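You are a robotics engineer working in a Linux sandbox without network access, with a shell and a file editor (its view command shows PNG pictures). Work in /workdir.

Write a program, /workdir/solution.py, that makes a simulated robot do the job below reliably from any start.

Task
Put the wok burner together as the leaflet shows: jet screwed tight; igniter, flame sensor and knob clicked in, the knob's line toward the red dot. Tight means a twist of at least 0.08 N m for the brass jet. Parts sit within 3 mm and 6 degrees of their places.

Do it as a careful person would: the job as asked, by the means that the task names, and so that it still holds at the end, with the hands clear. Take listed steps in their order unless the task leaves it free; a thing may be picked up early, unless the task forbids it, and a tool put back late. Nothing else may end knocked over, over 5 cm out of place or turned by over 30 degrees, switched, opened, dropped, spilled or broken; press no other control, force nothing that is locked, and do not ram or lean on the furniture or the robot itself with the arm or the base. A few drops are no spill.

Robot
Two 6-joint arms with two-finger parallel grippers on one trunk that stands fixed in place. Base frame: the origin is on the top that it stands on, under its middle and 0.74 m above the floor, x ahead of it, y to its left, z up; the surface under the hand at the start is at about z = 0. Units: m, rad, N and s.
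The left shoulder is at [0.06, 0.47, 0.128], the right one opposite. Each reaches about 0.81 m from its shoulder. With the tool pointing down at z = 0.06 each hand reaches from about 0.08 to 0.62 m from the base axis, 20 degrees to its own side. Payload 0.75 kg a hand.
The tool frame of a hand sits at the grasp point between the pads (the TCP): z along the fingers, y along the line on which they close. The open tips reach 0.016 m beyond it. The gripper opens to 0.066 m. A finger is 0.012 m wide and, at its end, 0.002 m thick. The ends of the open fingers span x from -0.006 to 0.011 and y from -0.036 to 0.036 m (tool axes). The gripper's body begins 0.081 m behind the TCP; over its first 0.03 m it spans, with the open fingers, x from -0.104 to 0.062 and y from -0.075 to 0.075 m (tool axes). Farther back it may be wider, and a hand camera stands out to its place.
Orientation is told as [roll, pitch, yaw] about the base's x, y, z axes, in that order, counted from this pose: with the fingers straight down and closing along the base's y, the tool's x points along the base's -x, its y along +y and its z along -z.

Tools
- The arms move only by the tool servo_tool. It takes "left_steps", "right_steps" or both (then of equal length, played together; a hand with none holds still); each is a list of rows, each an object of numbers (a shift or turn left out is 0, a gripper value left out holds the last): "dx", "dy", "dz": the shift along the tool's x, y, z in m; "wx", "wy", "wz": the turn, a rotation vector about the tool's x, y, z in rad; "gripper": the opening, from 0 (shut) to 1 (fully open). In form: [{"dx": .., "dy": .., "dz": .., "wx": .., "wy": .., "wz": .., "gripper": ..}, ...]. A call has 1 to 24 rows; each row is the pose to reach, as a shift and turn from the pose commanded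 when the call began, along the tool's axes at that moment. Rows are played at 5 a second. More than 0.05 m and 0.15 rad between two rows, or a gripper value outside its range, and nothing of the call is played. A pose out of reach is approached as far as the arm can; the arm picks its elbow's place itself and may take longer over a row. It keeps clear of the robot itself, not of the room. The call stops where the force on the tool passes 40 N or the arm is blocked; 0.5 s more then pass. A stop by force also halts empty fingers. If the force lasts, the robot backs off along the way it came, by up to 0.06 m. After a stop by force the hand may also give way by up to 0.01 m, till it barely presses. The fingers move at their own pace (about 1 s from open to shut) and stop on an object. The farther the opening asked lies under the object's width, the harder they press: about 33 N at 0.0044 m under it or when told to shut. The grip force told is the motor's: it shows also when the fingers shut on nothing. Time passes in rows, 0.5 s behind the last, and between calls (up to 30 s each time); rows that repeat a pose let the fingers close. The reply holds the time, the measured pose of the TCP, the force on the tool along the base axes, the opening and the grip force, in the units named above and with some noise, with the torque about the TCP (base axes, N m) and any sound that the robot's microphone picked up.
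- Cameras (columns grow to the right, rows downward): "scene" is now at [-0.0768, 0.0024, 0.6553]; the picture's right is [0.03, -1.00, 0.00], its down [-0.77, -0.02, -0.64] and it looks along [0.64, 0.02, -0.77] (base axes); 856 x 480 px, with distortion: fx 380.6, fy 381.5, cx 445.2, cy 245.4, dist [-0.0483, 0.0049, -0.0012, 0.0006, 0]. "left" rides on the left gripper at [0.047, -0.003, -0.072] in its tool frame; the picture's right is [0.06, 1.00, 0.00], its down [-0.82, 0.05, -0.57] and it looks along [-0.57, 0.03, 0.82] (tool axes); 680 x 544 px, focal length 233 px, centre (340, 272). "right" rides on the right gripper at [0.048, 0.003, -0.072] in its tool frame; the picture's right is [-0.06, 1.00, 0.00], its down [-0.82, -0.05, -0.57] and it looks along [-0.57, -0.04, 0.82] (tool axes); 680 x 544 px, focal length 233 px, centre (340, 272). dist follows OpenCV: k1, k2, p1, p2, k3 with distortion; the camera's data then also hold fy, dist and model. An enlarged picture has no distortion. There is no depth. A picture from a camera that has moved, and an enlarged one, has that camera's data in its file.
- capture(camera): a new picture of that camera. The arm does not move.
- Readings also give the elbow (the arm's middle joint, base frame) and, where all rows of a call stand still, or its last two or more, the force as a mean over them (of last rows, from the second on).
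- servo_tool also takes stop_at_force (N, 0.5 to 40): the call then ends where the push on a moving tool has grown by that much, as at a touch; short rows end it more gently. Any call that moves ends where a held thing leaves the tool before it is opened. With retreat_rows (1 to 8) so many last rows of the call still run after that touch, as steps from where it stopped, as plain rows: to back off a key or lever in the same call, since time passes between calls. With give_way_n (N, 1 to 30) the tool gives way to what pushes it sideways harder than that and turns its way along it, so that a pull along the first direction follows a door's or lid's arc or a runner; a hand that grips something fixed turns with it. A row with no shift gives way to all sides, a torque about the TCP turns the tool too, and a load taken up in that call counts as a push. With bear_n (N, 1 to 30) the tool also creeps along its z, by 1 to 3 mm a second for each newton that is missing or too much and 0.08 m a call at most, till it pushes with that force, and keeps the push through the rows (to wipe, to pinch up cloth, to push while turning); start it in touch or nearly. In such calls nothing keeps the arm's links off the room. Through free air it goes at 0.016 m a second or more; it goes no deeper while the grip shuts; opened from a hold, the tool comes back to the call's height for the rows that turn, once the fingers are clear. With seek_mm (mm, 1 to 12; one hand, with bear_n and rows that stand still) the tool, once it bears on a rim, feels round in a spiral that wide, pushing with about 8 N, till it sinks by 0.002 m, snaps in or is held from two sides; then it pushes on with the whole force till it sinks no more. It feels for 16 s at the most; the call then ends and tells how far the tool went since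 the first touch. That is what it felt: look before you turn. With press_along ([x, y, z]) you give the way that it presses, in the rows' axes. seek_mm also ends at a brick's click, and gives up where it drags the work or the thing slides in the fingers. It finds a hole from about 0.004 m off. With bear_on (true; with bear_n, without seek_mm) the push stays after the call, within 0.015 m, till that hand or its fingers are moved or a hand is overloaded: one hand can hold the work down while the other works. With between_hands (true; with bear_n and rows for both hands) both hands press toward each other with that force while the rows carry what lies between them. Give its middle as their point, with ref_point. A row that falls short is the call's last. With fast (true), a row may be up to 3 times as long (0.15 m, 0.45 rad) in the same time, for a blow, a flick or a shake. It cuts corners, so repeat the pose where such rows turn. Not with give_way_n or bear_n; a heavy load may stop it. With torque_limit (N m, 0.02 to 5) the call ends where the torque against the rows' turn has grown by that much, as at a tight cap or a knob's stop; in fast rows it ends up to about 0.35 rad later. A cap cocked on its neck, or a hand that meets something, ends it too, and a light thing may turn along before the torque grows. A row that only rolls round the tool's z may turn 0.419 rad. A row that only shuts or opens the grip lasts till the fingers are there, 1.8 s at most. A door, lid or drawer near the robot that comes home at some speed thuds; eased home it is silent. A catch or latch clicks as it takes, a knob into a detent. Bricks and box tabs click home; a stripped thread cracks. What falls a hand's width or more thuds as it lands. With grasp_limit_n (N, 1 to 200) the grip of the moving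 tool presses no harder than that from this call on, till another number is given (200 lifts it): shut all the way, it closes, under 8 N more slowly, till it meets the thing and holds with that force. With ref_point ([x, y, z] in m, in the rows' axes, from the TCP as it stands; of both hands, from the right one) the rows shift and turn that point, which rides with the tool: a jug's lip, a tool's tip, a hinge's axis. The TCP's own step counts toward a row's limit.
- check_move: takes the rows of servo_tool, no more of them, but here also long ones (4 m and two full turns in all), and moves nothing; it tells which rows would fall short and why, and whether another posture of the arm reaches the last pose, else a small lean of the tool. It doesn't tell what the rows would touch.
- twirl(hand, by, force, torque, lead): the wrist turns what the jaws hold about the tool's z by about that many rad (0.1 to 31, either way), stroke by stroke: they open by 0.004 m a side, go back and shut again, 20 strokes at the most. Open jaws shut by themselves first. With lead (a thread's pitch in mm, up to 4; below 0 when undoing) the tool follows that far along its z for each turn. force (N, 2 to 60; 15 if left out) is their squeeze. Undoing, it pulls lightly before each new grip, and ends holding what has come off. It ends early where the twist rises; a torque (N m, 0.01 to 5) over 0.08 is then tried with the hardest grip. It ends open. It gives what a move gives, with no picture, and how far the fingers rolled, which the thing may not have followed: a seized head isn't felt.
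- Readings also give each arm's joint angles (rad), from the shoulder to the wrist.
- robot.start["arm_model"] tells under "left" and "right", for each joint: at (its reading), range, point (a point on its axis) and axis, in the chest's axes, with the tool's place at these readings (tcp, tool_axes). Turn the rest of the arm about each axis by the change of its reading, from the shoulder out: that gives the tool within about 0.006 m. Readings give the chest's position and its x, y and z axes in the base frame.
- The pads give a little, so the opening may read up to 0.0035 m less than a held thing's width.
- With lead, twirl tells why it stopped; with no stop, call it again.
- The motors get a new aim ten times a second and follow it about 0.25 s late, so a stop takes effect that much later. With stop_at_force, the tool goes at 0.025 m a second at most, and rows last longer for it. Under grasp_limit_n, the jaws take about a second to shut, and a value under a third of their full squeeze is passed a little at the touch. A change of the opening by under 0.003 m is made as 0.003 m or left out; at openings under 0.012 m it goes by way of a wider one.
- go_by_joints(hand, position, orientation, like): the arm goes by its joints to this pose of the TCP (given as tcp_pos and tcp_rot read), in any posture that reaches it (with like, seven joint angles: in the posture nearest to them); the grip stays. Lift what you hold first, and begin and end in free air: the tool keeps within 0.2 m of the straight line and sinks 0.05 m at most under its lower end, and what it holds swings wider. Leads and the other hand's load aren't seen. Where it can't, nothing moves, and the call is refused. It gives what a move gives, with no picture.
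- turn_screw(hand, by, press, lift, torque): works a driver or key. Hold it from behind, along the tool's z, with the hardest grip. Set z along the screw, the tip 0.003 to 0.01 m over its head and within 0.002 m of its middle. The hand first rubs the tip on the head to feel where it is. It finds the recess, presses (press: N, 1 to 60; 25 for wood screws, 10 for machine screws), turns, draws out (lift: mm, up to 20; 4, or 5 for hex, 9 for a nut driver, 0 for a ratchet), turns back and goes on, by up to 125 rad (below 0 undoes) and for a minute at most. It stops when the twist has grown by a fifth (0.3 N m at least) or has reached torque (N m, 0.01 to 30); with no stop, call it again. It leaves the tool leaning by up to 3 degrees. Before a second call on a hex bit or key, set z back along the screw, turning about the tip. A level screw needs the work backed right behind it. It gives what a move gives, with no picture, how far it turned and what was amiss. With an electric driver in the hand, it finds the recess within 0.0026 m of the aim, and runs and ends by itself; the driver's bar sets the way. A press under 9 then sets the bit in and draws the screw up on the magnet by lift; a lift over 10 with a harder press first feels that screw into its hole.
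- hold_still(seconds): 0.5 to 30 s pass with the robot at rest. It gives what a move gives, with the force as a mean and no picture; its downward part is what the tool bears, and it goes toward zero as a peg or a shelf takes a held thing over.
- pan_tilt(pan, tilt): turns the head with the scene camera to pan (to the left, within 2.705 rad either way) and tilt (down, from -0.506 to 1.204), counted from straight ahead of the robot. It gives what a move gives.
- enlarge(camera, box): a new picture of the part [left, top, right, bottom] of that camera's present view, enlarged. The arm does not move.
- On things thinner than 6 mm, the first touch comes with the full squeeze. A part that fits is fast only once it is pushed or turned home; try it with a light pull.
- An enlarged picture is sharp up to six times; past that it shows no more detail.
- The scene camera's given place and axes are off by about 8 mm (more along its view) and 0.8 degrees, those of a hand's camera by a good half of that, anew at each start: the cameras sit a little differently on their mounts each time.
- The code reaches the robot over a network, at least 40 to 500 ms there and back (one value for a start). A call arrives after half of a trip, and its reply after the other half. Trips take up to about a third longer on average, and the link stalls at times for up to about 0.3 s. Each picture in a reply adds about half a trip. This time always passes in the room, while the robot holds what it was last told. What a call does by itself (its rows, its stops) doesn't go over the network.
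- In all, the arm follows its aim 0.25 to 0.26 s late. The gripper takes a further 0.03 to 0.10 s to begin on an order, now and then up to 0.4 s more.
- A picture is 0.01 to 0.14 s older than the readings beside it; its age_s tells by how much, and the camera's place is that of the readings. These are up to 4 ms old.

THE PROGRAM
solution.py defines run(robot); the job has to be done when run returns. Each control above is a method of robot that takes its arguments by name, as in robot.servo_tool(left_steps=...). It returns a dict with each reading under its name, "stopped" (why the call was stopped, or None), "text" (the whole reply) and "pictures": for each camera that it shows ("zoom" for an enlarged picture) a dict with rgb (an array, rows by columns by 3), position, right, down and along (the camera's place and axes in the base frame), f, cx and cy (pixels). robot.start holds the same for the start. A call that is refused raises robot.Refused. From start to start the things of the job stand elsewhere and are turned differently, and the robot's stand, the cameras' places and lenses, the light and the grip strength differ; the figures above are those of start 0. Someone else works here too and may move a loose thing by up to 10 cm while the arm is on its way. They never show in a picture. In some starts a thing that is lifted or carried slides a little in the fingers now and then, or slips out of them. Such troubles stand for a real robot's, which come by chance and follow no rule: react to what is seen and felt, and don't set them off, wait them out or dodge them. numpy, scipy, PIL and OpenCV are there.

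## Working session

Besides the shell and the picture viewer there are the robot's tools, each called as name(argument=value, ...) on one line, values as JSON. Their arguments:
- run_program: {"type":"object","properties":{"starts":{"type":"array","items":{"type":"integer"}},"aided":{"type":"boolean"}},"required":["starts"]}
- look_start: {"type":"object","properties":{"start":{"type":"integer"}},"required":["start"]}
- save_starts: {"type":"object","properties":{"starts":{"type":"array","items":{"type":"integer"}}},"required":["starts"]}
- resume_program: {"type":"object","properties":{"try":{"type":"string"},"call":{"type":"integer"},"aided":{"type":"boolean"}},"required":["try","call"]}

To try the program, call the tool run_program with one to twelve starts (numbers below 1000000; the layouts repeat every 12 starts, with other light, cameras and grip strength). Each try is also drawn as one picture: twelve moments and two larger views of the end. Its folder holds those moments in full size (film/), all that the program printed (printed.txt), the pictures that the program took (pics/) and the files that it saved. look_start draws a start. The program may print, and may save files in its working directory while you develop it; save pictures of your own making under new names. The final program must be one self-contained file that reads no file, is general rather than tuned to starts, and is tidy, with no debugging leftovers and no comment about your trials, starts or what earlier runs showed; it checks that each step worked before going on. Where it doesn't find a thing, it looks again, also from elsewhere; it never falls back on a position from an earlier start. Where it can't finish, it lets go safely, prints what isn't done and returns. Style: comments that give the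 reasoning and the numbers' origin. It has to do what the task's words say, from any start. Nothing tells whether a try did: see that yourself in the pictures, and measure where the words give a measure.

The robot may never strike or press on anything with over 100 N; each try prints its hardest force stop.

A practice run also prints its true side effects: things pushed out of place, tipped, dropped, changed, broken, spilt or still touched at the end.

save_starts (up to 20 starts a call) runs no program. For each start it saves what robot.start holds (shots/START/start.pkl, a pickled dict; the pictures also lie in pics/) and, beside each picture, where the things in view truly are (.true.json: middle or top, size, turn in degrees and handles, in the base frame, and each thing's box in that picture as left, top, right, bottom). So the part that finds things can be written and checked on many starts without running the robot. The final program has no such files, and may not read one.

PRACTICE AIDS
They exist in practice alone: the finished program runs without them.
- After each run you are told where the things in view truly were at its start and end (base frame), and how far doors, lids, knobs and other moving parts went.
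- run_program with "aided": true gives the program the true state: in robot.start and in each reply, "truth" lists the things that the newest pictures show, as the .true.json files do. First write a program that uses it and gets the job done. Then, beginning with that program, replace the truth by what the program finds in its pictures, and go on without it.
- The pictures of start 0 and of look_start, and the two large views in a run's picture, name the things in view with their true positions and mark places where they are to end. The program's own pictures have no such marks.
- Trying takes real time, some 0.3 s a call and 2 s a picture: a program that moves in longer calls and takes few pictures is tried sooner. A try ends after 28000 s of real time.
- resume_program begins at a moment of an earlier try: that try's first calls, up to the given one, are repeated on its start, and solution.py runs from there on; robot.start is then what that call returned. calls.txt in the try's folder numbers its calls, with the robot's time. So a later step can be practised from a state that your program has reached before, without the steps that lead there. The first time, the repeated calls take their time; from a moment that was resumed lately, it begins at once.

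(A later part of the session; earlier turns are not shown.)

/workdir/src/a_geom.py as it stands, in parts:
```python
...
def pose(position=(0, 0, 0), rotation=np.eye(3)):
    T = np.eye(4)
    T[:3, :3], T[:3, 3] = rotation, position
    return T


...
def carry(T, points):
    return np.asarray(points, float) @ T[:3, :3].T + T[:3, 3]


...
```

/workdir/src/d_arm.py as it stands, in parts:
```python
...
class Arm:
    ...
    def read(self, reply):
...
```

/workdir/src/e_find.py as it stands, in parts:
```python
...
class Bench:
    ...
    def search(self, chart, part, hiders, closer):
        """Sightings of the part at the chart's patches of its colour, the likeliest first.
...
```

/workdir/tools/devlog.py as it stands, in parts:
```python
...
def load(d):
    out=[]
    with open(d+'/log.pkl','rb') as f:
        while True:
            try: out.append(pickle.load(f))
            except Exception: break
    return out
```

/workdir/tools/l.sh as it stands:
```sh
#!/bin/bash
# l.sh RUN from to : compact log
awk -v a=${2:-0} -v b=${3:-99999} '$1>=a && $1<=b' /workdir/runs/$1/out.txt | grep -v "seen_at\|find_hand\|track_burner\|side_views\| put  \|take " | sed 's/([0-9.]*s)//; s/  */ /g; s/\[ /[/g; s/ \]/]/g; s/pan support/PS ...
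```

```bash
cd /workdir && tools/l.sh 024_start133 240 295 | tail -n +3 | head -24; tools/l.sh 024_start134 | grep -A7 "igniter DONE"; tools/l.sh 024_start141 | grep -m1 -B5 RECOVER; tools/l.sh 024_start142 | grep -m1 -B6 RECOVER; python3 - <<'E'
import glob,re,collections,numpy as np
S=collections.defaultdict(list)
for f in glob.glob('/workdir/runs/024*/out.txt'):
    L=open(f).read().split('\n')
    for i,l in enumerate(L):
        m=re.search(r' take ([a-z ]+?) [01]\.',l)
        if m and 'feel' in L[i+1] and 'travel' in L[i+2] and '!!' not in L[i+2] and int(l.split()[0])<640:
            S[m[1]].append([float(re.search(r'\[(.*?)\]',x)[1].split()[2]) for x in L[i+1:i+3]])
for k,v in S.items(): print(k,len(v),np.mean(v,0).round(1),np.std(v,0).round(1))
E
```

```text
 242 360 push 6 [0.2 68.5 35.6] F[-2.9, 2.5, 7.6] gap 5.7 
 243 362 push 10 [0.1 68.8 34.3] F[-3.0, 3.7, 11.1] gap 5.7 heard: snap 
 246 365 move left miss [0.2 -0.2 0. -0. -0.1 0.] F[1.8, -2.2, -6.2] gap 5.7 
 250 365 measure left igniter at [0. 68.9 1.8] tilt 0.4 yaw 120.0 ERR [-0.5 0.5 -0.3] tilt 0/0 0.56/456 
 250 365 install ======== igniter DONE wall 647 0.56/456 
 257 370 survey flame sensor? ERR [2. -0.5 -0.2] tilt 90/90 0.77/290 
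 258 376 travel right miss [-1.6 0.9 -1.4 -0. 0. 0.3] 
 259 376 inspect right flame sensor at [-216.8 -280.1 -51.1] tilt 90.2 yaw 133.8 ERR [2.3 -1.3 -0.3] tilt 90/90 0.39/170 
 259 376 leg flame sensor n71 tot 7.6 room [12. 12.] | R th-60 [lean30 c1.8] [lean-60 c2.8] 
 260 384 travel right miss [0.7 0.1 -0.9 0.1 -0. -0.1] 
 261 384 inspect right flame sensor at [-217.3 -279.4 -51.4] tilt 90.0 yaw 131.4 ERR [1.7 -0.6 -0.3] tilt 90/90 0.54/140 
 263 387 move right miss [-0.3 -0.1 -0.6 -0.3 -0. 0.1] F[1.8, -0.3, 5.0] gap 24.3 
 264 387 inspect right flame sensor at [-217.3 -279.4 -51.3] tilt 89.9 yaw 132.2 ERR [1.7 -0.7 -0.2] tilt 90/90 0.55/140 
 265 387 move right miss [5.8 -6.2 15. -0.4 0.2 0.1] F[1.8, -0.3, 5.0] gap 24.3 !!the right arm refused: it found no way there; nothing moved
 265 387 RECOVER Trouble: the right arm refused: it found no way there; nothing moved
 266 389 jaws F[3.0, -0.4, -1.5] gap 29.3 
 268 391 move right miss [-1.8 -1.1 -1.2 -0. 0.1 0.1] F[-0.5, 1.1, -6.8] gap 29.3 
 268 391 leg flame sensor n67 tot 8.0 room [4. 12.] | R th60 [lean-30 c3.3] [lean60 c1.7] 
 270 402 travel right miss [-0.5 0.4 0.8 0.1 0.1 -0.3] 
 271 402 inspect right flame sensor at [-216.2 -279.8 -50.8] tilt 91.2 yaw 133.7 ERR [2.8 -0.9 -0.3] tilt 91/90 0.31/170 
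 273 404 move right miss [0. -0.2 -0.1 0.1 0. 0.1] F[1.5, -0.3, 5.1] gap 16.3 
 274 404 inspect right flame sensor at [-216.3 -280.1 -50.7] tilt 90.0 yaw 122.9 ERR [2.9 -1.2 0.2] tilt 90/90 0.37/150 
 275 404 move right miss [6.9 -6.7 14.6 0.8 0.8 -0.3] F[1.5, -0.3, 5.1] gap 16.3 !!the right arm refused: it found no way there; nothing moved
 275 404 RECOVER Trouble: the right arm refused: it found no way there; nothing moved
 265 337 install ======== igniter DONE wall 626 0.64/347 
 284 341 survey flame sensor? NONE 0.08/172 
 302 341 survey flame sensor? NONE 0.08/172 
 320 341 survey flame sensor? NONE 0.29/157 
 321 393 travel right miss [0.7 0.3 -0.2 -0. -0. 0.1] 
 324 393 survey flame sensor? NONE 0.20/73 
 326 402 travel left miss [-1.4 0.6 -2.1 0. 0.1 0.1] 
 333 402 survey flame sensor? NONE 0.02/154 
 117 160 feel right miss [0.2 0.3 6.2 0.3 0. -0.1] F[7.2, 2.4, 13.8] gap 16.7 
 118 162 jaws F[2.0, 2.3, -0.4] gap 21.7 
 120 164 move right miss [-0.1 -0.4 -0.2 -0.3 0.2 0.1] F[10.8, 10.2, 0.0] gap 21.7 
 124 164 measure right jet at [0.1 0.1 6.8] tilt 0.3 yaw 120.1 ERR [-0.5 0.1 0.3] tilt 0/0 0.65/666 
 125 170 travel left miss [-116.4 417.1 264.2 -32.8 -15.3 -19.6] !!the left hand does not reach [0.41 -0.02 0.07]
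 125 170 RECOVER Trouble: the left hand does not reach [0.41 -0.02 0.07]
 297 426 measure right flame sensor at [-0.6 -69.2 17.4] tilt 0.2 yaw 90.8 ERR [0.1 0. 0.3] tilt 0/0 inhand [-0.7 0.3 1.2 -0.7 -0.8 0.1] 0.61/376 
 298 430 feel right miss [0.4 1.4 4.4 0.6 0.2 -0.2] F[3.0, -1.8, 12.1] gap 10.5 
 299 431 jaws F[-4.3, -2.5, -2.1] gap 23.5 
 301 434 move right miss [0.2 -0.5 0.2 -0.1 0.1 -0.2] F[9.4, 10.3, -2.2] gap 23.5 
 305 434 measure right flame sensor at [-0. -69. 2.9] tilt 0.0 yaw 90.2 ERR [-0.3 0.3 -0.2] tilt 0/0 0.64/437 
 306 439 travel left miss [-87.1 389.2 217.9 -33. -15. -18.7] !!the left hand does not reach [0.38 0.01 0.12]
 306 439 RECOVER Trouble: the left hand does not reach [0.38 0.01 0.12]
jet 12 [ 0.1 -0.5] [1.4 1.1]
igniter 13 [-0.7 -0.4] [0.8 1.5]
flame sensor 12 [-0.8 -1.3] [0.9 1.7]
mixing tube 7 [-1.1 -1.1] [0.9 1.7]
burner head 7 [-3.8 -2.8] [0.6 1.3]
flame ring 6 [-6.4 -6.5] [1.8 1.9]
cover ring 4 [-2.9 -5. ] [1.7 3.8]
crown 4 [-1.9  3.2] [1.4 5.8]
centre disc 4 [-1.4 -1. ] [0.5 1.1]
pan support 6 [-3.3 -1.7] [1. 2.]
```

```bash
cd /workdir && cat > /tmp/r2.py <<'E'
__name__='x'; exec(open('/workdir/tools/replay.py').read())
np.set_printoptions(precision=3,suppress=True,linewidth=200)
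for s in range(132,144):
    L=load('/workdir/runs/024_start%d'%s); ok=[]
    for n,name,kw,r in L:
        if name=='go_by_joints':
            T=pose(kw['position'],Rotation.from_euler('xyz',kw['orientation']).as_matrix()@DOWN); tip=carry(T,(0,0,.016))
            if r['stopped']=='refused': print('  REF',s,n,T[:3,3],tip,np.array(kw['like'])[JOINTS])
            else: ok.append((tip[2],n,tip,np.array(kw['like'])[JOINTS]))
    print(s,*min(ok,key=lambda e:e[0])[1:])
E
python3 /tmp/r2.py
```

```text
132 244 [ 0.179 -0.391  0.002] [ 0.398 -0.025  2.505  0.139  1.132 -1.195]
  REF 133 265 [ 0.173 -0.324  0.011] [ 0.167 -0.319 -0.003] [ 0.448 -0.102  2.621  0.552  0.916 -2.342]
  REF 133 275 [ 0.179 -0.329  0.008] [ 0.173 -0.325 -0.006] [ 0.409 -0.066  2.602  0.537  0.93   0.766]
  REF 133 285 [ 0.173 -0.325  0.011] [ 0.166 -0.319 -0.002] [ 0.344 -0.016  2.599  0.623  1.004 -2.498]
  REF 133 295 [ 0.179 -0.329  0.008] [ 0.173 -0.325 -0.006] [ 0.403 -0.059  2.601  0.542  0.934  0.755]
133 272 [ 0.18  -0.331  0.009] [ 0.354 -0.099  2.571  0.505  1.016  0.765]
134 197 [ 0.172 -0.139  0.001] [ 1.223  0.214  2.051  0.045  0.892 -0.336]
135 84 [ 0.168 -0.271  0.003] [ 1.109 -0.137  2.503 -0.053  0.785  1.26 ]
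136 432 [0.356 0.482 0.003] [-0.021  0.049  2.278 -0.035  0.797  0.039]
137 184 [ 0.177 -0.163 -0.005] [ 1.561  0.096  2.477 -1.203  0.603 -0.99 ]
138 240 [ 0.171 -0.232 -0.001] [ 1.274  0.075  2.286 -0.213  0.945 -0.752]
139 299 [0.182 0.272 0.001] [ 1.04  -0.098  2.474 -0.033  0.79   1.101]
140 330 [ 0.157 -0.232 -0.004] [ 0.765 -0.093  2.663  1.017  0.605  1.079]
141 96 [ 0.235 -0.22   0.014] [ 0.724 -0.03   2.403  0.566  0.663 -1.526]
142 244 [ 0.207 -0.364 -0.001] [ 0.429 -0.01   2.448  0.188  1.06   1.185]
143 182 [ 0.199 -0.235  0.   ] [ 1.474 -0.057  2.64  -1.13   0.634 -0.943]
```

```bash
cd /workdir && wc -l src/*.py tools/* && cat src/a_geom.py src/c_shapes.py
```

```text
    306 src/a_geom.py
    235 src/b_vision.py
    175 src/c_shapes.py
    403 src/d_arm.py
    295 src/e_find.py
    222 src/f_plan.py
    223 src/g_see.py
    328 src/h_work.py
      0 tools/__pycache__
     26 tools/ba.py
     41 tools/dev.py
     27 tools/devlog.py
      6 tools/ed.py
    105 tools/hooks.py
     17 tools/k.py
      3 tools/l.sh
      3 tools/last.sh
      3 tools/log.sh
     14 tools/mont.py
     17 tools/plans.py
     49 tools/replay.py
      5 tools/sol_dev.py
      2 tools/sum.sh
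   2505 totalwc: tools/__pycache__: Is a directory
```

```bash
cd /workdir && cat src/d_arm.py
```

```text
# ----------------------------------------------------------------------------- an arm

class Trouble(Exception):
    """A step did not work out; the message tells what was seen or felt."""


class Stopped(Trouble):
    """The robot ended a move by itself."""


class Lost(Exception):
    """The job cannot be finished."""


DOWN = np.diag([-1.0, 1.0, -1.0])       # the tool's axes at roll = pitch = yaw = 0
JOINTS = [0, 1, 3, 4, 5, 6]             # of the seven readings, the third is no joint
# Rows stay a little under the 0.05 m, 0.15 rad and 0.419 rad of roll that servo_tool takes.
ROW_SHIFT, ROW_TURN, ROW_ROLL, ROWS = 0.047, 0.143, 0.41, 24
STIFFNESS = np.array([43, 265, 227, 78, 37, 10.4])      # of the joints' servos, N m / rad
RUN_UP = np.array([4, 6, 9, 6, 9, 6]) / 1000            # thrice the scatter of their commands, rad


def tool_axes(yaw, lean=0.0):
    """Fingers down, then leaning toward the heading yaw."""
    return turn(yaw * Z) @ turn(-lean * Y) @ DOWN


class Chain:
    """The kinematics of one arm, from the robot's own model."""

    def __init__(self, start, name):
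        model, chest = start["arm_model"][name], np.array(start["chest position"])
        self.zero = np.array(model["at"])[JOINTS]
        self.low, self.high = np.array(model["range"])[JOINTS].T
        self.points = np.array(model["point"])[JOINTS] + chest
        self.axes = unit(np.array(model["axis"])[JOINTS])
        axes = Rotation.from_matrix(np.array(model["tool_axes"]).T).as_matrix()
        self.tcp = pose(np.array(model["tcp"]) + chest, axes)
        # The model's rounding aside, the last joint turns exactly about the tool's z.
        self.handedness = np.sign(self.axes[5] @ axes[:, 2])
        self.points[5], self.axes[5] = self.tcp[:3, 3], self.handedness * axes[:, 2]
        self.shoulder = self.points[1]

    def links(self, q):
        """The tool's pose, and a point and the direction of each joint's axis."""
        M, points, axes = np.eye(4), [], []
        for point, axis, angle in zip(self.points, self.axes, q - self.zero):
            points.append(carry(M, point))
            axes.append(M[:3, :3] @ axis)
            R = turn(axis * angle)
            M = M @ pose(point - R @ point, R)
        return M @ self.tcp, np.array(points), np.array(axes)

    def forward(self, q):
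        return self.links(q)[0]

    def jacobian(self, q, point):
        _, points, axes = self.links(q)
        return np.c_[np.cross(axes, point - points), axes].T

    def gravity(self, q):
        """The weight's torque on each joint. Rough masses do: Lag scales the result."""
        T, p, axes = self.links(q)
        masses = ((0.8, 0.3 * p[1] + 0.7 * p[2], 2), (1.1, 0.3 * p[2] + 0.7 * p[4], 3),
                  (0.8, (p[4] + T[:3, 3]) / 2, 5))
        return sum((np.cross(at - p, -9.8 * mass * Z) * axes).sum(1) * (np.arange(6) < bearers)
                   for mass, at, bearers in masses)

    def solve(self, poses):
        """Joint angles for many tool poses, elbow up and wrist unflipped; NaN out of reach.
        The last three axes meet in a point, which splits the problem in two."""
        def about(axis, angles):
            return Rotation.from_rotvec(np.nan_to_num(angles)[:, None] * axis).as_matrix()

        def swing(axis, a, b):
            a, b = (v - np.multiply.outer(v @ axis, axis) for v in (a, b))
            return np.arctan2(np.cross(a, b) @ axis, (a * b).sum(-1))

        def undo(R, v):
            return np.einsum("nji,nj->ni", R, v)

        a, wrist = self.axes, self.points[4]
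        upper, fore = self.points[2] - self.shoulder, wrist - self.points[2]
        to = (poses @ np.r_[carry(inverse(self.tcp), wrist), 1])[:, :3] - self.shoulder
        waist = swing(a[0], np.cross(a[1], Z), to)
        cosine = ((to * to).sum(1) - upper @ upper - fore @ fore) / 2 / length(upper) / length(fore)
        elbow = np.arccos(cosine.clip(-1, 1)) - swing(a[2], upper, fore)
        lift = swing(a[1], upper + about(a[2], elbow) @ fore, undo(about(a[0], waist), to))
        R = about(a[0], waist) @ about(a[1], lift) @ about(a[2], elbow)
        R = R.transpose(0, 2, 1) @ poses[:, :3, :3] @ self.tcp[:3, :3].T
        sense = np.sign(swing(a[4], a[3], a[5]) * self.zero[4])
        roll = swing(a[3], a[4], sense * np.cross(a[3], R @ a[5]))
        pitch = swing(a[4], a[5], undo(about(a[3], roll), R @ a[5]))
        spin = swing(a[5], a[4], undo(about(a[3], roll) @ about(a[4], pitch), R @ a[4]))
        q = wrap(self.zero + np.c_[waist, lift, elbow, roll, pitch, spin])
        return np.where(abs(cosine)[:, None] < 1, q, np.nan)

    def discomfort(self, q, least=0.3):
        """0 for an easy posture, growing toward a stretched or folded elbow, a straight
        wrist and the joints' ends; infinite where the arm cannot be steered any more."""
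        room = np.minimum(q - self.low, self.high - q)
        upper, fore = self.points[2] - self.shoulder, self.points[4] - self.points[2]
        bend = angle_between(upper, fore) + q[:, 2] - self.zero[2]
        tight = np.c_[room / 0.3, (bend - 0.25) / 0.65, q[:, 4] / 0.6, (2.9 - bend) / 0.5,
                      (2.2 - abs(q[:, 3])) / 0.9]
        cost = ((1 - tight).clip(0) ** 2).sum(1)
        return np.where((tight > least).all(1), 8 * cost, np.inf)


class Estimate:
    """Unknown weights of a linear model, learnt measurement by measurement (Kalman)."""

    def __init__(self, mean, deviation):
        self.mean, self.cover = np.array(mean, float), np.diag(np.square(deviation, dtype=float))

    def learn(self, rows, values, noise):
        gain = self.cover @ rows.T @ np.linalg.inv(rows @ self.cover @ rows.T + noise)
        self.mean += gain @ (values - rows @ self.mean)
        self.cover -= gain @ rows @ self.cover


class Lag:
    """How far a joint's command has to lead the joint: a sag under the arm's weight, and a
    friction that grows with that load and changes sides with the way the joint moves."""

    # Per joint, in mrad: offset, sag per N m, friction, friction per N m; typical values
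    # of these arms, which each move then corrects.
    TYPICAL = ((0, 0, 2.7, 0), (0, -2.7, 6, 1.5), (0, -1.3, 3.5, 0.6), (0, -15, 2.2, 1),
               (0, -10, 4, 2), (0, 0, 3.5, 0))
    DOUBT = ((1, 0, 0.7, 0), (3, 0.6, 2, 0.5), (3, 0.6, 1.5, 0.4), (1, 6, 0.7, 2), (2, 8, 1, 3),
             (1, 0, 1, 0))

    def __init__(self):
        self.weights = Estimate(np.ravel(self.TYPICAL) / 1000, np.ravel(self.DOUBT) / 1000)
        self.posture = np.zeros(6)

    @staticmethod
    def terms(torques, ways):
        return block_diag(*np.c_[np.ones(6), torques, ways, ways * abs(torques)])

    def lead(self, torques, ways):
        return self.terms(torques, ways) @ self.weights.mean

    def learn(self, q, torques, ways, leads, noise, slid):
        """Only joints that slid tell their lead. What the model misses changes with the posture."""
        drift, self.posture = 0.0003 + 0.003 * min(length(q - self.posture), 0.5), q
        self.weights.cover[::2, ::2] += drift ** 2 * np.eye(12)
        self.weights.learn(self.terms(torques, ways)[slid], leads[slid], noise[slid][:, slid])


class Arm:
    """One arm with its hand. All poses are true ones of the fingertips' frame, in the frame
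    in which the head saw the burner; the motors' readings are corrected to that."""

    def __init__(self, robot, name):
        self.robot, self.name, self.side = robot, name, 1 if name == "left" else -1
        self.chain, self.lag = Chain(robot.start, name), Lag()
        self.read(robot.start)
        self.aim, self.ways = self.q, np.zeros(6)
        self.tips = pose((3.6 * MM, 0, 15 * MM))      # the hand's frame in the tool's
        self.lens = Lens(robot, name)
        self.mount = inverse(self.command) @ camera_pose(robot.start["pictures"][name])
        self.eye = inverse(self.tips) @ self.mount      # the camera in the hand's frame
        self.part, self.grip, self.parked, self.clicked = None, None, False, False
        size = self.error_terms(self.q).shape[1]
        self.errors = Estimate(np.zeros(size), np.ones(size))

    # -- where the hand is

    def read(self, reply):
        # The angles come in steps of 1.5 mrad, the tool's place to 0.1 mm: use both.
        q = np.array(reply[self.name + "_joint angles"])[JOINTS]
        place = self.chain.forward(q)[:3, 3]
        J = self.chain.jacobian(q, place)[:3]
        miss = reply[self.name + "_tcp_pos"] - place
        self.q = q + J.T @ np.linalg.solve(J @ J.T + 0.2 ** 2 * np.eye(3), miss)
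        self.gap = reply[self.name + "_width"]
        self.reply = reply

    def view(self, points=None):
        """A picture by the hand's camera. Its given pose is finer than the joints' readings."""
        picture = self.lens.shoot(self.pose @ self.eye, points)
        T = self.chain.forward(self.q)
        J = self.chain.jacobian(self.q, T[:3, 3])
        miss = twist_between(T, camera_pose(picture) @ inverse(self.mount))
        self.q = self.q + np.linalg.lstsq(J, miss, rcond=1e-3)[0]
        return View(picture, self.pose @ self.eye)

    def error_terms(self, q):
        """How the hand's true pose differs from the read one, per unit of each likely cause:
        joint offsets and their change with the angle, bending, the hand's and the foot's seat."""
        T = self.chain.forward(q) @ self.tips
        J = self.chain.jacobian(q, T[:3, 3])
        foot = np.eye(6)
        foot[:3, 3:] = np.cross(np.eye(3), T[:3, 3] - self.chain.shoulder).T
        return np.hstack([spread(8 * MM, 0.3 * DEG), foot[:, 3:] * 0.8 * DEG, J * 1.5 * DEG,
                          J * np.sin(q) * 0.5 * DEG, J * np.cos(q) * 0.5 * DEG,
                          J * self.chain.gravity(q) / STIFFNESS * 0.3,
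                          spread(4 * MM, 0.7 * DEG, 3 * DEG, T[:3, :3])])

    def correction(self, q):
        tips = (self.chain.forward(q) @ self.tips)[:3, 3]
        return motion(self.error_terms(q) @ self.errors.mean, tips)

    def pose_at(self, q):
        return self.correction(q) @ self.chain.forward(q) @ self.tips

    @property
    def pose(self):
        return self.pose_at(self.q)

    def doubt(self):
        terms = self.error_terms(self.q)
        floor = spread(0.7 * MM, 0.25 * DEG) ** 2
        return np.linalg.cholesky(terms @ self.errors.cover @ terms.T + floor)

    def seen_at(self, T, cover):
        """Learns from a true pose. The plain offsets may drift, so the last look counts most."""
        self.errors.cover[:6, :6] += np.diag([0.05] * 3 + [0.3] * 3) ** 2
        twist = twist_between(self.chain.forward(self.q) @ self.tips, T)
        self.errors.learn(self.error_terms(self.q), twist,
                          9 * cover + spread(0.15 * MM, 0.05 * DEG) ** 2)

    def joints_for(self, poses):
        """Joint angles for many poses, to a few mm: enough to choose among them."""
        tips = inverse(self.chain.forward(self.q)) @ self.pose
        return self.chain.solve(np.asarray(poses) @ inverse(tips))

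    def solve(self, T, leeway=6 * DEG):
        """Joint angles for a pose. At the end of its reach the hand leans outward a little."""
        q, leans = self.q, np.arange(0, leeway + 1e-6, 0.5 * DEG)
        for _ in range(3):
            goal = inverse(self.correction(q)) @ T
            axis = unit(np.cross(goal[:3, 3] - self.chain.shoulder, Z))
            goals = np.tile(goal, (len(leans), 1, 1))
            goals[:, :3, :3] = Rotation.from_rotvec(np.outer(leans, axis)).as_matrix() @ goal[:3, :3]
            options = self.chain.solve(goals @ inverse(self.tips))
            usable = np.isfinite(self.chain.discomfort(options, 0.15))
            if not usable.any():
                raise Trouble(f"the {self.name} hand does not reach {T[:3, 3].round(3)}")
            q = options[usable.argmax()]
        return q

    def reaches(self, poses):
        """Whether it reaches all these poses without the wrist flipping between them."""
        try:
            return np.ptp([self.solve(T) for T in poses], axis=0).max() < 1
        except Trouble:
            return False

    def fingers(self):
        return Body(fingers(self.gap), self.pose)

    def limbs(self):
        """The hand, and upper arm and forearm as rods, for what they hide from the head."""
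        points = self.chain.links(self.q)[1]
        return [self.fingers(), Body(PALM, self.pose)] + [
            Body([peg(38, -25, length(b - a) / MM + 25)], pose(a, turn_onto(Z, unit(b - a))))
            for a, b in ((points[1], points[2]), (points[2], points[4]))]

    # -- moving it

    def call(self, control, aim, **arguments):
        """Calls a control that leaves the joints with this command, unless it is stopped:
        then the robot takes the measured pose for its command."""
        try:
            reply = getattr(self.robot, control)(**arguments)
        except self.robot.Refused as refusal:
            raise Trouble(f"the {self.name} arm refused: {refusal}") from None
        self.read(reply)
        self.clicked |= bool(re.search("heard:.*(snap|click)", reply["text"]))
        self.aim = self.q if reply["stopped"] else aim
        if self.part and self.gap < 0.6 * self.grip.width:
            part, self.part, self.grip = self.part, None, None
            part.T = None
            raise Trouble(f"the {part.name} has slipped out of the {self.name} hand")
        if reply["stopped"]:
            raise Stopped(f"the {self.name} arm was {reply['stopped']}")

    @property
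    def command(self):
        return self.chain.forward(self.aim)

    def send(self, aims, gap=None, when=0, **options):
        """Plays joint commands as rows of servo_tool, split to its limits. The fingers go
        to the gap from the row numbered when."""
        path = [self.aim]
        for aim in aims:
            step = twist_between(self.chain.forward(path[-1]), self.chain.forward(aim))
            limit = ROW_TURN if (aim - path[-1])[:5].any() else ROW_ROLL
            count = int(max(length(step[:3]) / ROW_SHIFT, length(step[3:]) / limit)) + 1
            path += list(np.linspace(path[-1], aim, count + 1)[1:])
        for first in range(1, len(path), ROWS):
            some, rows = path[first:first + ROWS], []
            for aim in some:
                step = twist_of(inverse(self.command) @ self.chain.forward(aim), np.zeros(3))
                rows.append(dict(zip(("dx", "dy", "dz", "wx", "wy", "wz"), step.tolist())))
            if gap is not None:
                rows[when]["gripper"] = float(np.clip(gap / OPEN, 0, 1))
            self.call("servo_tool", some[-1], **{self.name + "_steps": rows}, **options)

    def jump(self, aim):
        """Gives the joints a new command directly. Rows of servo_tool land up to a tenth of
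        their length off; this is good to 0.2 mm and makes the commanded pose known again."""
        T = self.chain.forward(aim)
        angles = Rotation.from_matrix(T[:3, :3] @ DOWN).as_euler("xyz")
        self.call("go_by_joints", aim, hand=self.name, position=T[:3, 3].tolist(),
                  orientation=angles.tolist(), like=np.insert(aim, 2, 0).tolist())

    def leading(self, path):
        """The commands under which the joints really run along the path. A joint that is to
        stay is kept amid its friction."""
        path = np.array([self.q, *path])
        aims, moving = [], np.ptp(path, axis=0) > 0.0015
        for before, q in zip(path, path[1:]):
            self.ways = np.where(abs(q - before) > 1e-4, np.sign(q - before), self.ways) * moving
            aims.append(q + self.lag.lead(self.chain.gravity(q), self.ways))
        return aims

    def follow(self, path, gap=None):
        aims = self.leading(path)
        self.send(aims + aims[-1:], gap)     # one row more lets the arm come to rest

    def step(self, q):
        """Goes to near joint angles through free air, and learns from where it comes to rest."""
        before = self.q
        self.jump(self.leading([q])[0])
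        self.call("hold_still", self.aim, seconds=0.5)
        # The robot solves for the joints to some 3 mrad of the tool's turn.
        scatter = np.linalg.solve(self.chain.jacobian(self.q, self.command[:3, 3]),
                                  spread(0.25 * MM, 0.003))
        self.lag.learn(self.q, self.chain.gravity(self.q), self.ways, self.aim - self.q,
                       scatter @ scatter.T, self.ways * (self.q - before) > RUN_UP / 2)

    def near(self, T):
        """Joint angles for a near pose: over a few cm the joints' way there is straight."""
        q = self.solve(T)
        if abs(q - self.q).max() > 1:
            raise Trouble(f"the {self.name} wrist would have to flip")
        return q

    def move(self, T):
        self.step(self.near(T))

    def feel(self, T, step=2 * MM):
        """Moves in short rows to a pose that may lie beyond a touch."""
        twist = twist_between(self.pose, T)
        count = int(max(length(twist[:3]), length(twist[3:]) / 10) / step) + 2
        self.follow(np.linspace(self.q, self.near(T), count)[1:])

    def approach(self, T, back, within, attempts=4):
        """Comes to pose T from the offset back. Only a joint that slides ends where it is
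        told, so all get a run-up; what is learnt from a miss corrects the next attempt."""
        goal = self.near(T)
        way = goal - self.solve(shifted(T, back))
        before = goal - np.copysign(np.maximum(abs(way), RUN_UP), way)
        for attempt in range(attempts):
            self.step(before)
            self.step(goal)
            if length((T - self.pose)[:3, 3] / within) < 1 + 0.3 * attempt:
                break

    def push(self, force, **options):
        """Leans on what the hand touches with this force. The joints are springs, so a mere
        shift of the command would push sideways as well."""
        torques = self.chain.jacobian(self.q, self.pose[:3, 3])[:3].T @ force
        self.ways = np.clip(torques / STIFFNESS / 0.005, -1, 1)
        aim = self.q + torques / STIFFNESS + self.lag.lead(self.chain.gravity(self.q), self.ways)
        self.send([(self.aim + aim) / 2, aim, aim], **options)

    def jaws(self, gap, force=200):
        """Takes the strain off the arm first, so that it neither springs nor drags."""
        self.push(0 * Z, gap=gap, when=-1, grasp_limit_n=force)

    def swing(self, corners, pace=0.95):
        """Joint angles through some postures, a row apart, slower at both ends."""
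        path = np.vstack([np.linspace(a, b, 5, False) for a, b in zip(corners, corners[1:])]
                         + [corners[-1]])
        poses = [self.chain.forward(q) for q in path]
        twists = [twist_between(A, B) for A, B in zip(poses, poses[1:])]
        rows = np.cumsum([0] + [max(length(t[:3]) / ROW_SHIFT, length(t[3:]) / ROW_TURN, 1e-6)
                                for t in twists])
        speeds = np.r_[0.4, np.ones(int(rows[-1] / pace + 0.3)), 0.4]
        marks = rows[-1] * speeds.cumsum() / speeds.sum()
        return list(np.transpose([np.interp(marks, rows, angles) for angles in path.T]))

    def rolled(self, q, angle):
        """The same posture with the last joint at that angle about the tool's z."""
        return np.r_[q[:5], self.chain.handedness * angle]

    def roll(self, angle, torque):
        """Turns the last joint alone toward that angle, till it meets that much torque.
        Tells whether it did. One full call of rows is slow enough for the stop's delay."""
        try:
            self.send(np.linspace(self.aim, self.rolled(self.aim, angle), ROWS + 1)[1:],
                      torque_limit=torque)
        except Stopped as stop:
            return "torque" in str(stop)
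        return False

    def roll_axis(self):
        """Where the last joint's axis passes the fingertips."""
        return (self.pose + self.pose_at(self.q + np.pi * np.eye(6)[5]))[:3, 3] / 2
```

```bash
cd /workdir && cat src/f_plan.py
```

```text
# ----------------------------------------------------------------------------- planning

ROOMS = {12 * MM: 0, 7 * MM: 0.5, 4 * MM: 1.3}      # how much wider than a part the fingers open: cost
BACK = 45 * MM      # from this far back along its fingers the hand looks, comes and leaves
ABOVE = 15 * MM     # a part is lifted this far clear before it travels
HANDLING = 1.5      # what one more taking or setting down costs, against awkward postures

# G: the hand in the part's frame. gaps: the fingers' opening before and after a carry.
Grip = collections.namedtuple("Grip", "G width cost gaps", defaults=[None])
Leg = collections.namedtuple("Leg", "arm grip start goal final")


@functools.lru_cache(None)
def grips(part):
    """All ways to hold a part, with the hand tipped about its closing line in steps."""
    found, body = [], part.at(np.eye(4))
    for rank, (middle, width, ways, bites) in enumerate(part.holds):
        for way, tilt, bite in itertools.product(ways, np.arange(-180, 180, 7.5), bites):
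            R = tool_axes(way * DEG, tilt * DEG)
            G = pose((middle + bite * R[:, 2]) * MM, R)
            if body.distance(carry(G, hand_cloud(round(width))), MM).min() > -1.5 * MM:
                found.append(Grip(G, width * MM, 0.5 * rank + 0.2 * (bites[0] - bite)))
    return found


def alike(part, T):
    """The poses in which the part looks the same as in T."""
    if not part.folds:
        if part.reversible and T[2, 2] < -0.5:
            T = part.about(carry(T, part.middle), T[:3, :3] @ DOWN)
        # Begin with a level closing line, which is the only good one for a lying part.
        T = T @ pose(rotation=turn(Z * bearing(T[2, :3])))
    angles = np.linspace(0, 2 * np.pi, part.folds or 24, False)
    return np.array([T @ pose(rotation=turn(angle * Z)) for angle in angles])


class Planner:
    """Chooses hands, grips, stopovers and ways through the air."""

    def __init__(self, bench, arms, eye):
        self.bench, self.arms, self.eye = bench, arms, eye

    def awkwardness(self, arm, hands, width):
        """A quick cost of many hand poses: infinite out of reach or with a corner in a top."""
        cost = np.full(hands.shape[:-2], np.inf)
        likely = (hands[..., 2, 2] < -0.2) & (abs(hands[..., 2, 1]) < 0.6)
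        H = hands[likely]
        if len(H):
            q = arm.joints_for(H)
            value = (arm.chain.discomfort(q) + np.arccos(-H[:, 2, 2].clip(-1)) ** 2
                     + np.nan_to_num(0.1 * abs(q[:, 3]) + 0.05 * abs(q[:, 5])))
            some = np.flatnonzero(np.isfinite(value))
            solids = finger_pair(FINGER_PAD, round(width / MM)) + PALM
            corners = np.vstack([solid.corners for solid in solids])
            points = corners @ H[some, :3, :3].transpose(0, 2, 1) + H[some, None, :3, 3]
            room = self.bench.tops.distance(points.reshape(-1, 3), MM)
            value[some[(room.reshape(points.shape[:2]) < -0.3 * MM).any(1)]] = np.inf
            cost[likely] = value
        return cost

    def crowding(self, arm, part, T, grip):
        """The cost of how near the open hand comes to other things, at the part, backed off
        and lifted, and the best opening. The wish for room grows from the fingertips back,
        as the hand may be turned a few degrees from where it is thought to be."""
        H, best = T @ grip.G, (np.inf, None)
        poses = [H, H @ pose(-BACK * Z), shifted(H, (part.depth + ABOVE) * Z)]
        for room, cost in ROOMS.items():
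            if cost >= best[0]:
                break
            gap = min(grip.width + room, OPEN)
            cloud, tight = hand_cloud(round(gap / MM)), []
            points = np.vstack([carry(hand, cloud) for hand in poses])
            for bodies, least in (([self.bench.tops], 1.5 * MM), (self.bench.obstacles(part), 4 * MM)):
                wish = np.tile(least + np.minimum(-0.12 * cloud[:, 2], 12 * MM), len(poses))
                tight.append(((distances(bodies, points, 18 * MM) + 0.6 * MM) / wish).min())
            if min(tight) > 0.15:
                best = min(best, (cost + 5 * ((1 - np.array(tight)).clip(0) ** 2).sum(), gap))
        if best[1] is None or not arm.reaches(poses):
            return np.inf, None
        hidden = Body(fingers(grip.width) + PALM, H).cut(T[:3, 3], unit([self.eye - T[:3, 3]]))
        return best[0] + 0.7 * np.isfinite(hidden[0]), best[1]

    def stopovers(self, part):
        """Free places to set the part down for a new grip, each with its cost. Near the
        steel top's edge the hand can come in flat, which turning a part over needs."""
        bench = self.bench
        if part.name == "pan support":
            return [(place, 0.0) for place in bench.free(part, SLOTS, RACKS)]
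        spots = [(x, side * y, z) for side in (1, -1) for x, y, z in (
            (-60, 25, 0), (-122, 45, 0), (-122, 98, 0), (-32, 100, 0), (32, 100, 0),
            (-110, 200, BOARD), (-20, 215, BOARD), (-245, 40, TABLE), (-245, 130, TABLE))]
        lying = leaning([np.pi / 2], 31 * DEG) if np.pi / 2 in part.rests else []
        found = []
        for spot, R in itertools.product(spots, [np.eye(3)] * (0 in part.rests) + lying):
            rise = -((part.skin - part.middle) @ R[2]).min()
            body = bench.stands if spot[2] else bench.fittings
            local = part.about(np.array(spot) * MM + rise * Z, R)
            T = body.T @ local
            if distances(bench.obstacles(part), carry(T, part.skin)).min() > 8 * MM and (
                    bench.level_around(part, carry(T, part.middle))):
                # A part with a mark can be left in several turns; a lying one may roll.
                turns = np.linspace(0, 2 * np.pi / part.folds, 6, False) if (
                    part.folds and R[2, 2] > 0.5) else [0]
                found += [(Place(body, local @ pose(rotation=turn(a * Z))), 0.3 * (1 - R[2, 2]))
                          for a in turns]
        return found

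    def leg(self, part, seat, shunned):
        """The first carry on the cheapest way to the seat. Places and grips make a graph; its
        edges get their slow cost, the crowding, only once a cheapest way runs over them."""
        choices = grips(part)
        G, own = np.array([g.G for g in choices]), np.array([g.cost for g in choices])

        def table(placings, extra):
            hands = placings[:, None] @ G
            return extra + HANDLING + np.hstack(
                [self.awkwardness(arm, hands, choices[0].width) + own / 2 for arm in self.arms])

        def cheapest():
            best = np.inf, None
            for tried in itertools.count():
                least = np.array([t.min(0) for t in tables])
                nodes, ways = np.nonzero(np.isfinite(least))
                graph = sparse.csr_matrix((least[nodes, ways], (nodes, len(tables) + ways)),
                                          (sum(least.shape),) * 2)
                hope, onward = sparse.csgraph.dijkstra(graph, False, 1, True)
                if best[0] <= hope[0] + 0.004 * tried:     # ever less choosy as the search drags on
                    return best
                node, steps = 0, []
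                while node != 1:
                    way, after = onward[node] - len(tables), onward[onward[node]]
                    steps += [(end, tables[end][:, way].argmin(), way) for end in (node, after)]
                    node = after
                for node, k, way in set(steps) - set(gaps):
                    arm, grip = self.arms[way // len(G)], choices[way % len(G)]
                    cost, gaps[node, k, way] = self.crowding(arm, part, places[node][k], grip)
                    tables[node][k, way] += cost
                total = sum(tables[node][k, way] for node, k, way in steps)
                if total < best[0]:
                    best = total, steps

        places, bodies, gaps = [alike(part, part.T), alike(part, seat.T)], [None, seat.body], {}
        tables = [table(placings, 0.0) for placings in places]
        for H in shunned:
            # A grip that has failed makes its neighbours (within about 25 degrees) dearer.
            agreement = ((places[0][:, None] @ G)[..., :3, :3] * H[:3, :3]).sum((2, 3))
            tables[0] += np.tile(1.0 * (agreement > 2.8), 2)
        total, steps = cheapest()
        if total > tables[0].min() + tables[1].min() + 2 * HANDLING:
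            for stopover, extra in self.stopovers(part):
                places.append(alike(part, stopover.T))
                bodies.append(stopover.body)
                tables.append(table(places[-1], extra))
            total, steps = cheapest()
        if steps is None:
            raise Trouble(f"no hand can bring the {part.name} to its place")
        self.debug = total, len(gaps), [(n, self.arms[w // len(G)].name, places[n][k], choices[w % len(G)], tables[n][k, w]) for n, k, w in steps]
        (_, first, way), (node, second, _) = steps[:2]
        goal = Place(bodies[node], inverse(bodies[node].T) @ places[node][second])
        grip = choices[way % len(G)]._replace(gaps=[gaps[step] for step in steps[:2]])
        return Leg(self.arms[way // len(G)], grip, places[0][first], goal, node == 1)

    def lookout(self, points, part):
        """An arm and a pose of its hand from which its camera sees most of these points,
        with a wide berth to all that is known."""
        best, middle = (np.inf, None, None), points.mean(0)
        bodies, cloud = [self.bench.tops, *self.bench.obstacles()], hand_cloud(round(OPEN / MM))[::3]
        for arm, yaw, lean, back in itertools.product(
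                self.arms, range(-135, 180, 45), (0, 20, 40), (0.07, 0.1, 0.14)):
            H = pose(middle, tool_axes(yaw * DEG, lean * DEG)) @ pose(-back * Z)
            cost = self.awkwardness(arm, H[None], OPEN)[0] + 10 * back + length(
                middle - arm.chain.shoulder)
            if cost < best[0] and distances(bodies, carry(H, cloud)).min() > 20 * MM:
                rays = unit((H @ arm.eye)[:3, 3] - points)
                cost += 8 * np.isfinite(first_cut(self.bench.solids(part), points + MM * Z, rays)).mean()
                best = (cost, arm, H) if cost < best[0] else best
        if best[1] is None:
            raise Trouble(f"no hand can look at {middle.round(3)}")
        return best[1:]

    def route(self, arm, T, gap):
        """Joint angles on a free way to pose T, no higher than need be, in case the load
        should slip out."""
        cloud = hand_cloud(round(gap / MM))[::2]
        if arm.part:
            cloud = np.vstack([cloud, carry(inverse(arm.grip.G), arm.part.sample(150))])
        bodies = [self.bench.tops, *self.bench.obstacles(arm.part)]
        berth = ABOVE if arm.part else 2 * ABOVE

        def room(path):
            hands = [arm.pose_at(q) for q in path]
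            points = np.vstack([carry(hand, cloud) for hand in hands])
            return distances(bodies, points, berth).reshape(len(path), -1).min(1)

        ends, best = [arm.pose, T], (-np.inf, None)
        first, last = arm.q, arm.solve(T)
        at_ends = room([first, last])
        low = min(H[2, 3] for H in ends)
        options = itertools.product(np.arange(0, 0.2, 0.02), (0, 0.05, 0.1, 0.17))
        for rise, pull in sorted(options, key=sum):
            try:
                vias = [arm.solve(shifted(H, max(low + rise - H[2, 3], 0) * Z), 0.7) for H in ends]
                middle = arm.pose_at(np.mean(vias, axis=0))
                inward = unit((arm.chain.shoulder - middle[:3, 3]) * [1, 1, 0])
                middle = shifted(middle, pull * inward + max(low + rise - middle[2, 3], 0) * Z)
                corners = [first, vias[0], arm.solve(middle, 0.7), vias[1], last]
            except Trouble:
                continue
            path = arm.swing(corners, 0.5)
            way = np.cumsum([0] + [length(b - a) for a, b in zip(path, path[1:])])
            # Near its ends the way can have no more room than they have.
            wish = np.minimum(at_ends[0] + 0.05 * way, at_ends[1] + 0.05 * (way[-1] - way))
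            spare = (room(path) - np.minimum(wish, berth)).min()
            if spare > best[0]:
                best = spare, corners
            if spare > -2 * MM:
                break
        if best[0] < -0.6 * berth:
            raise Trouble(f"the {arm.name} hand has no free way to {T[:3, 3].round(3)}")
        return arm.swing(best[1])
```

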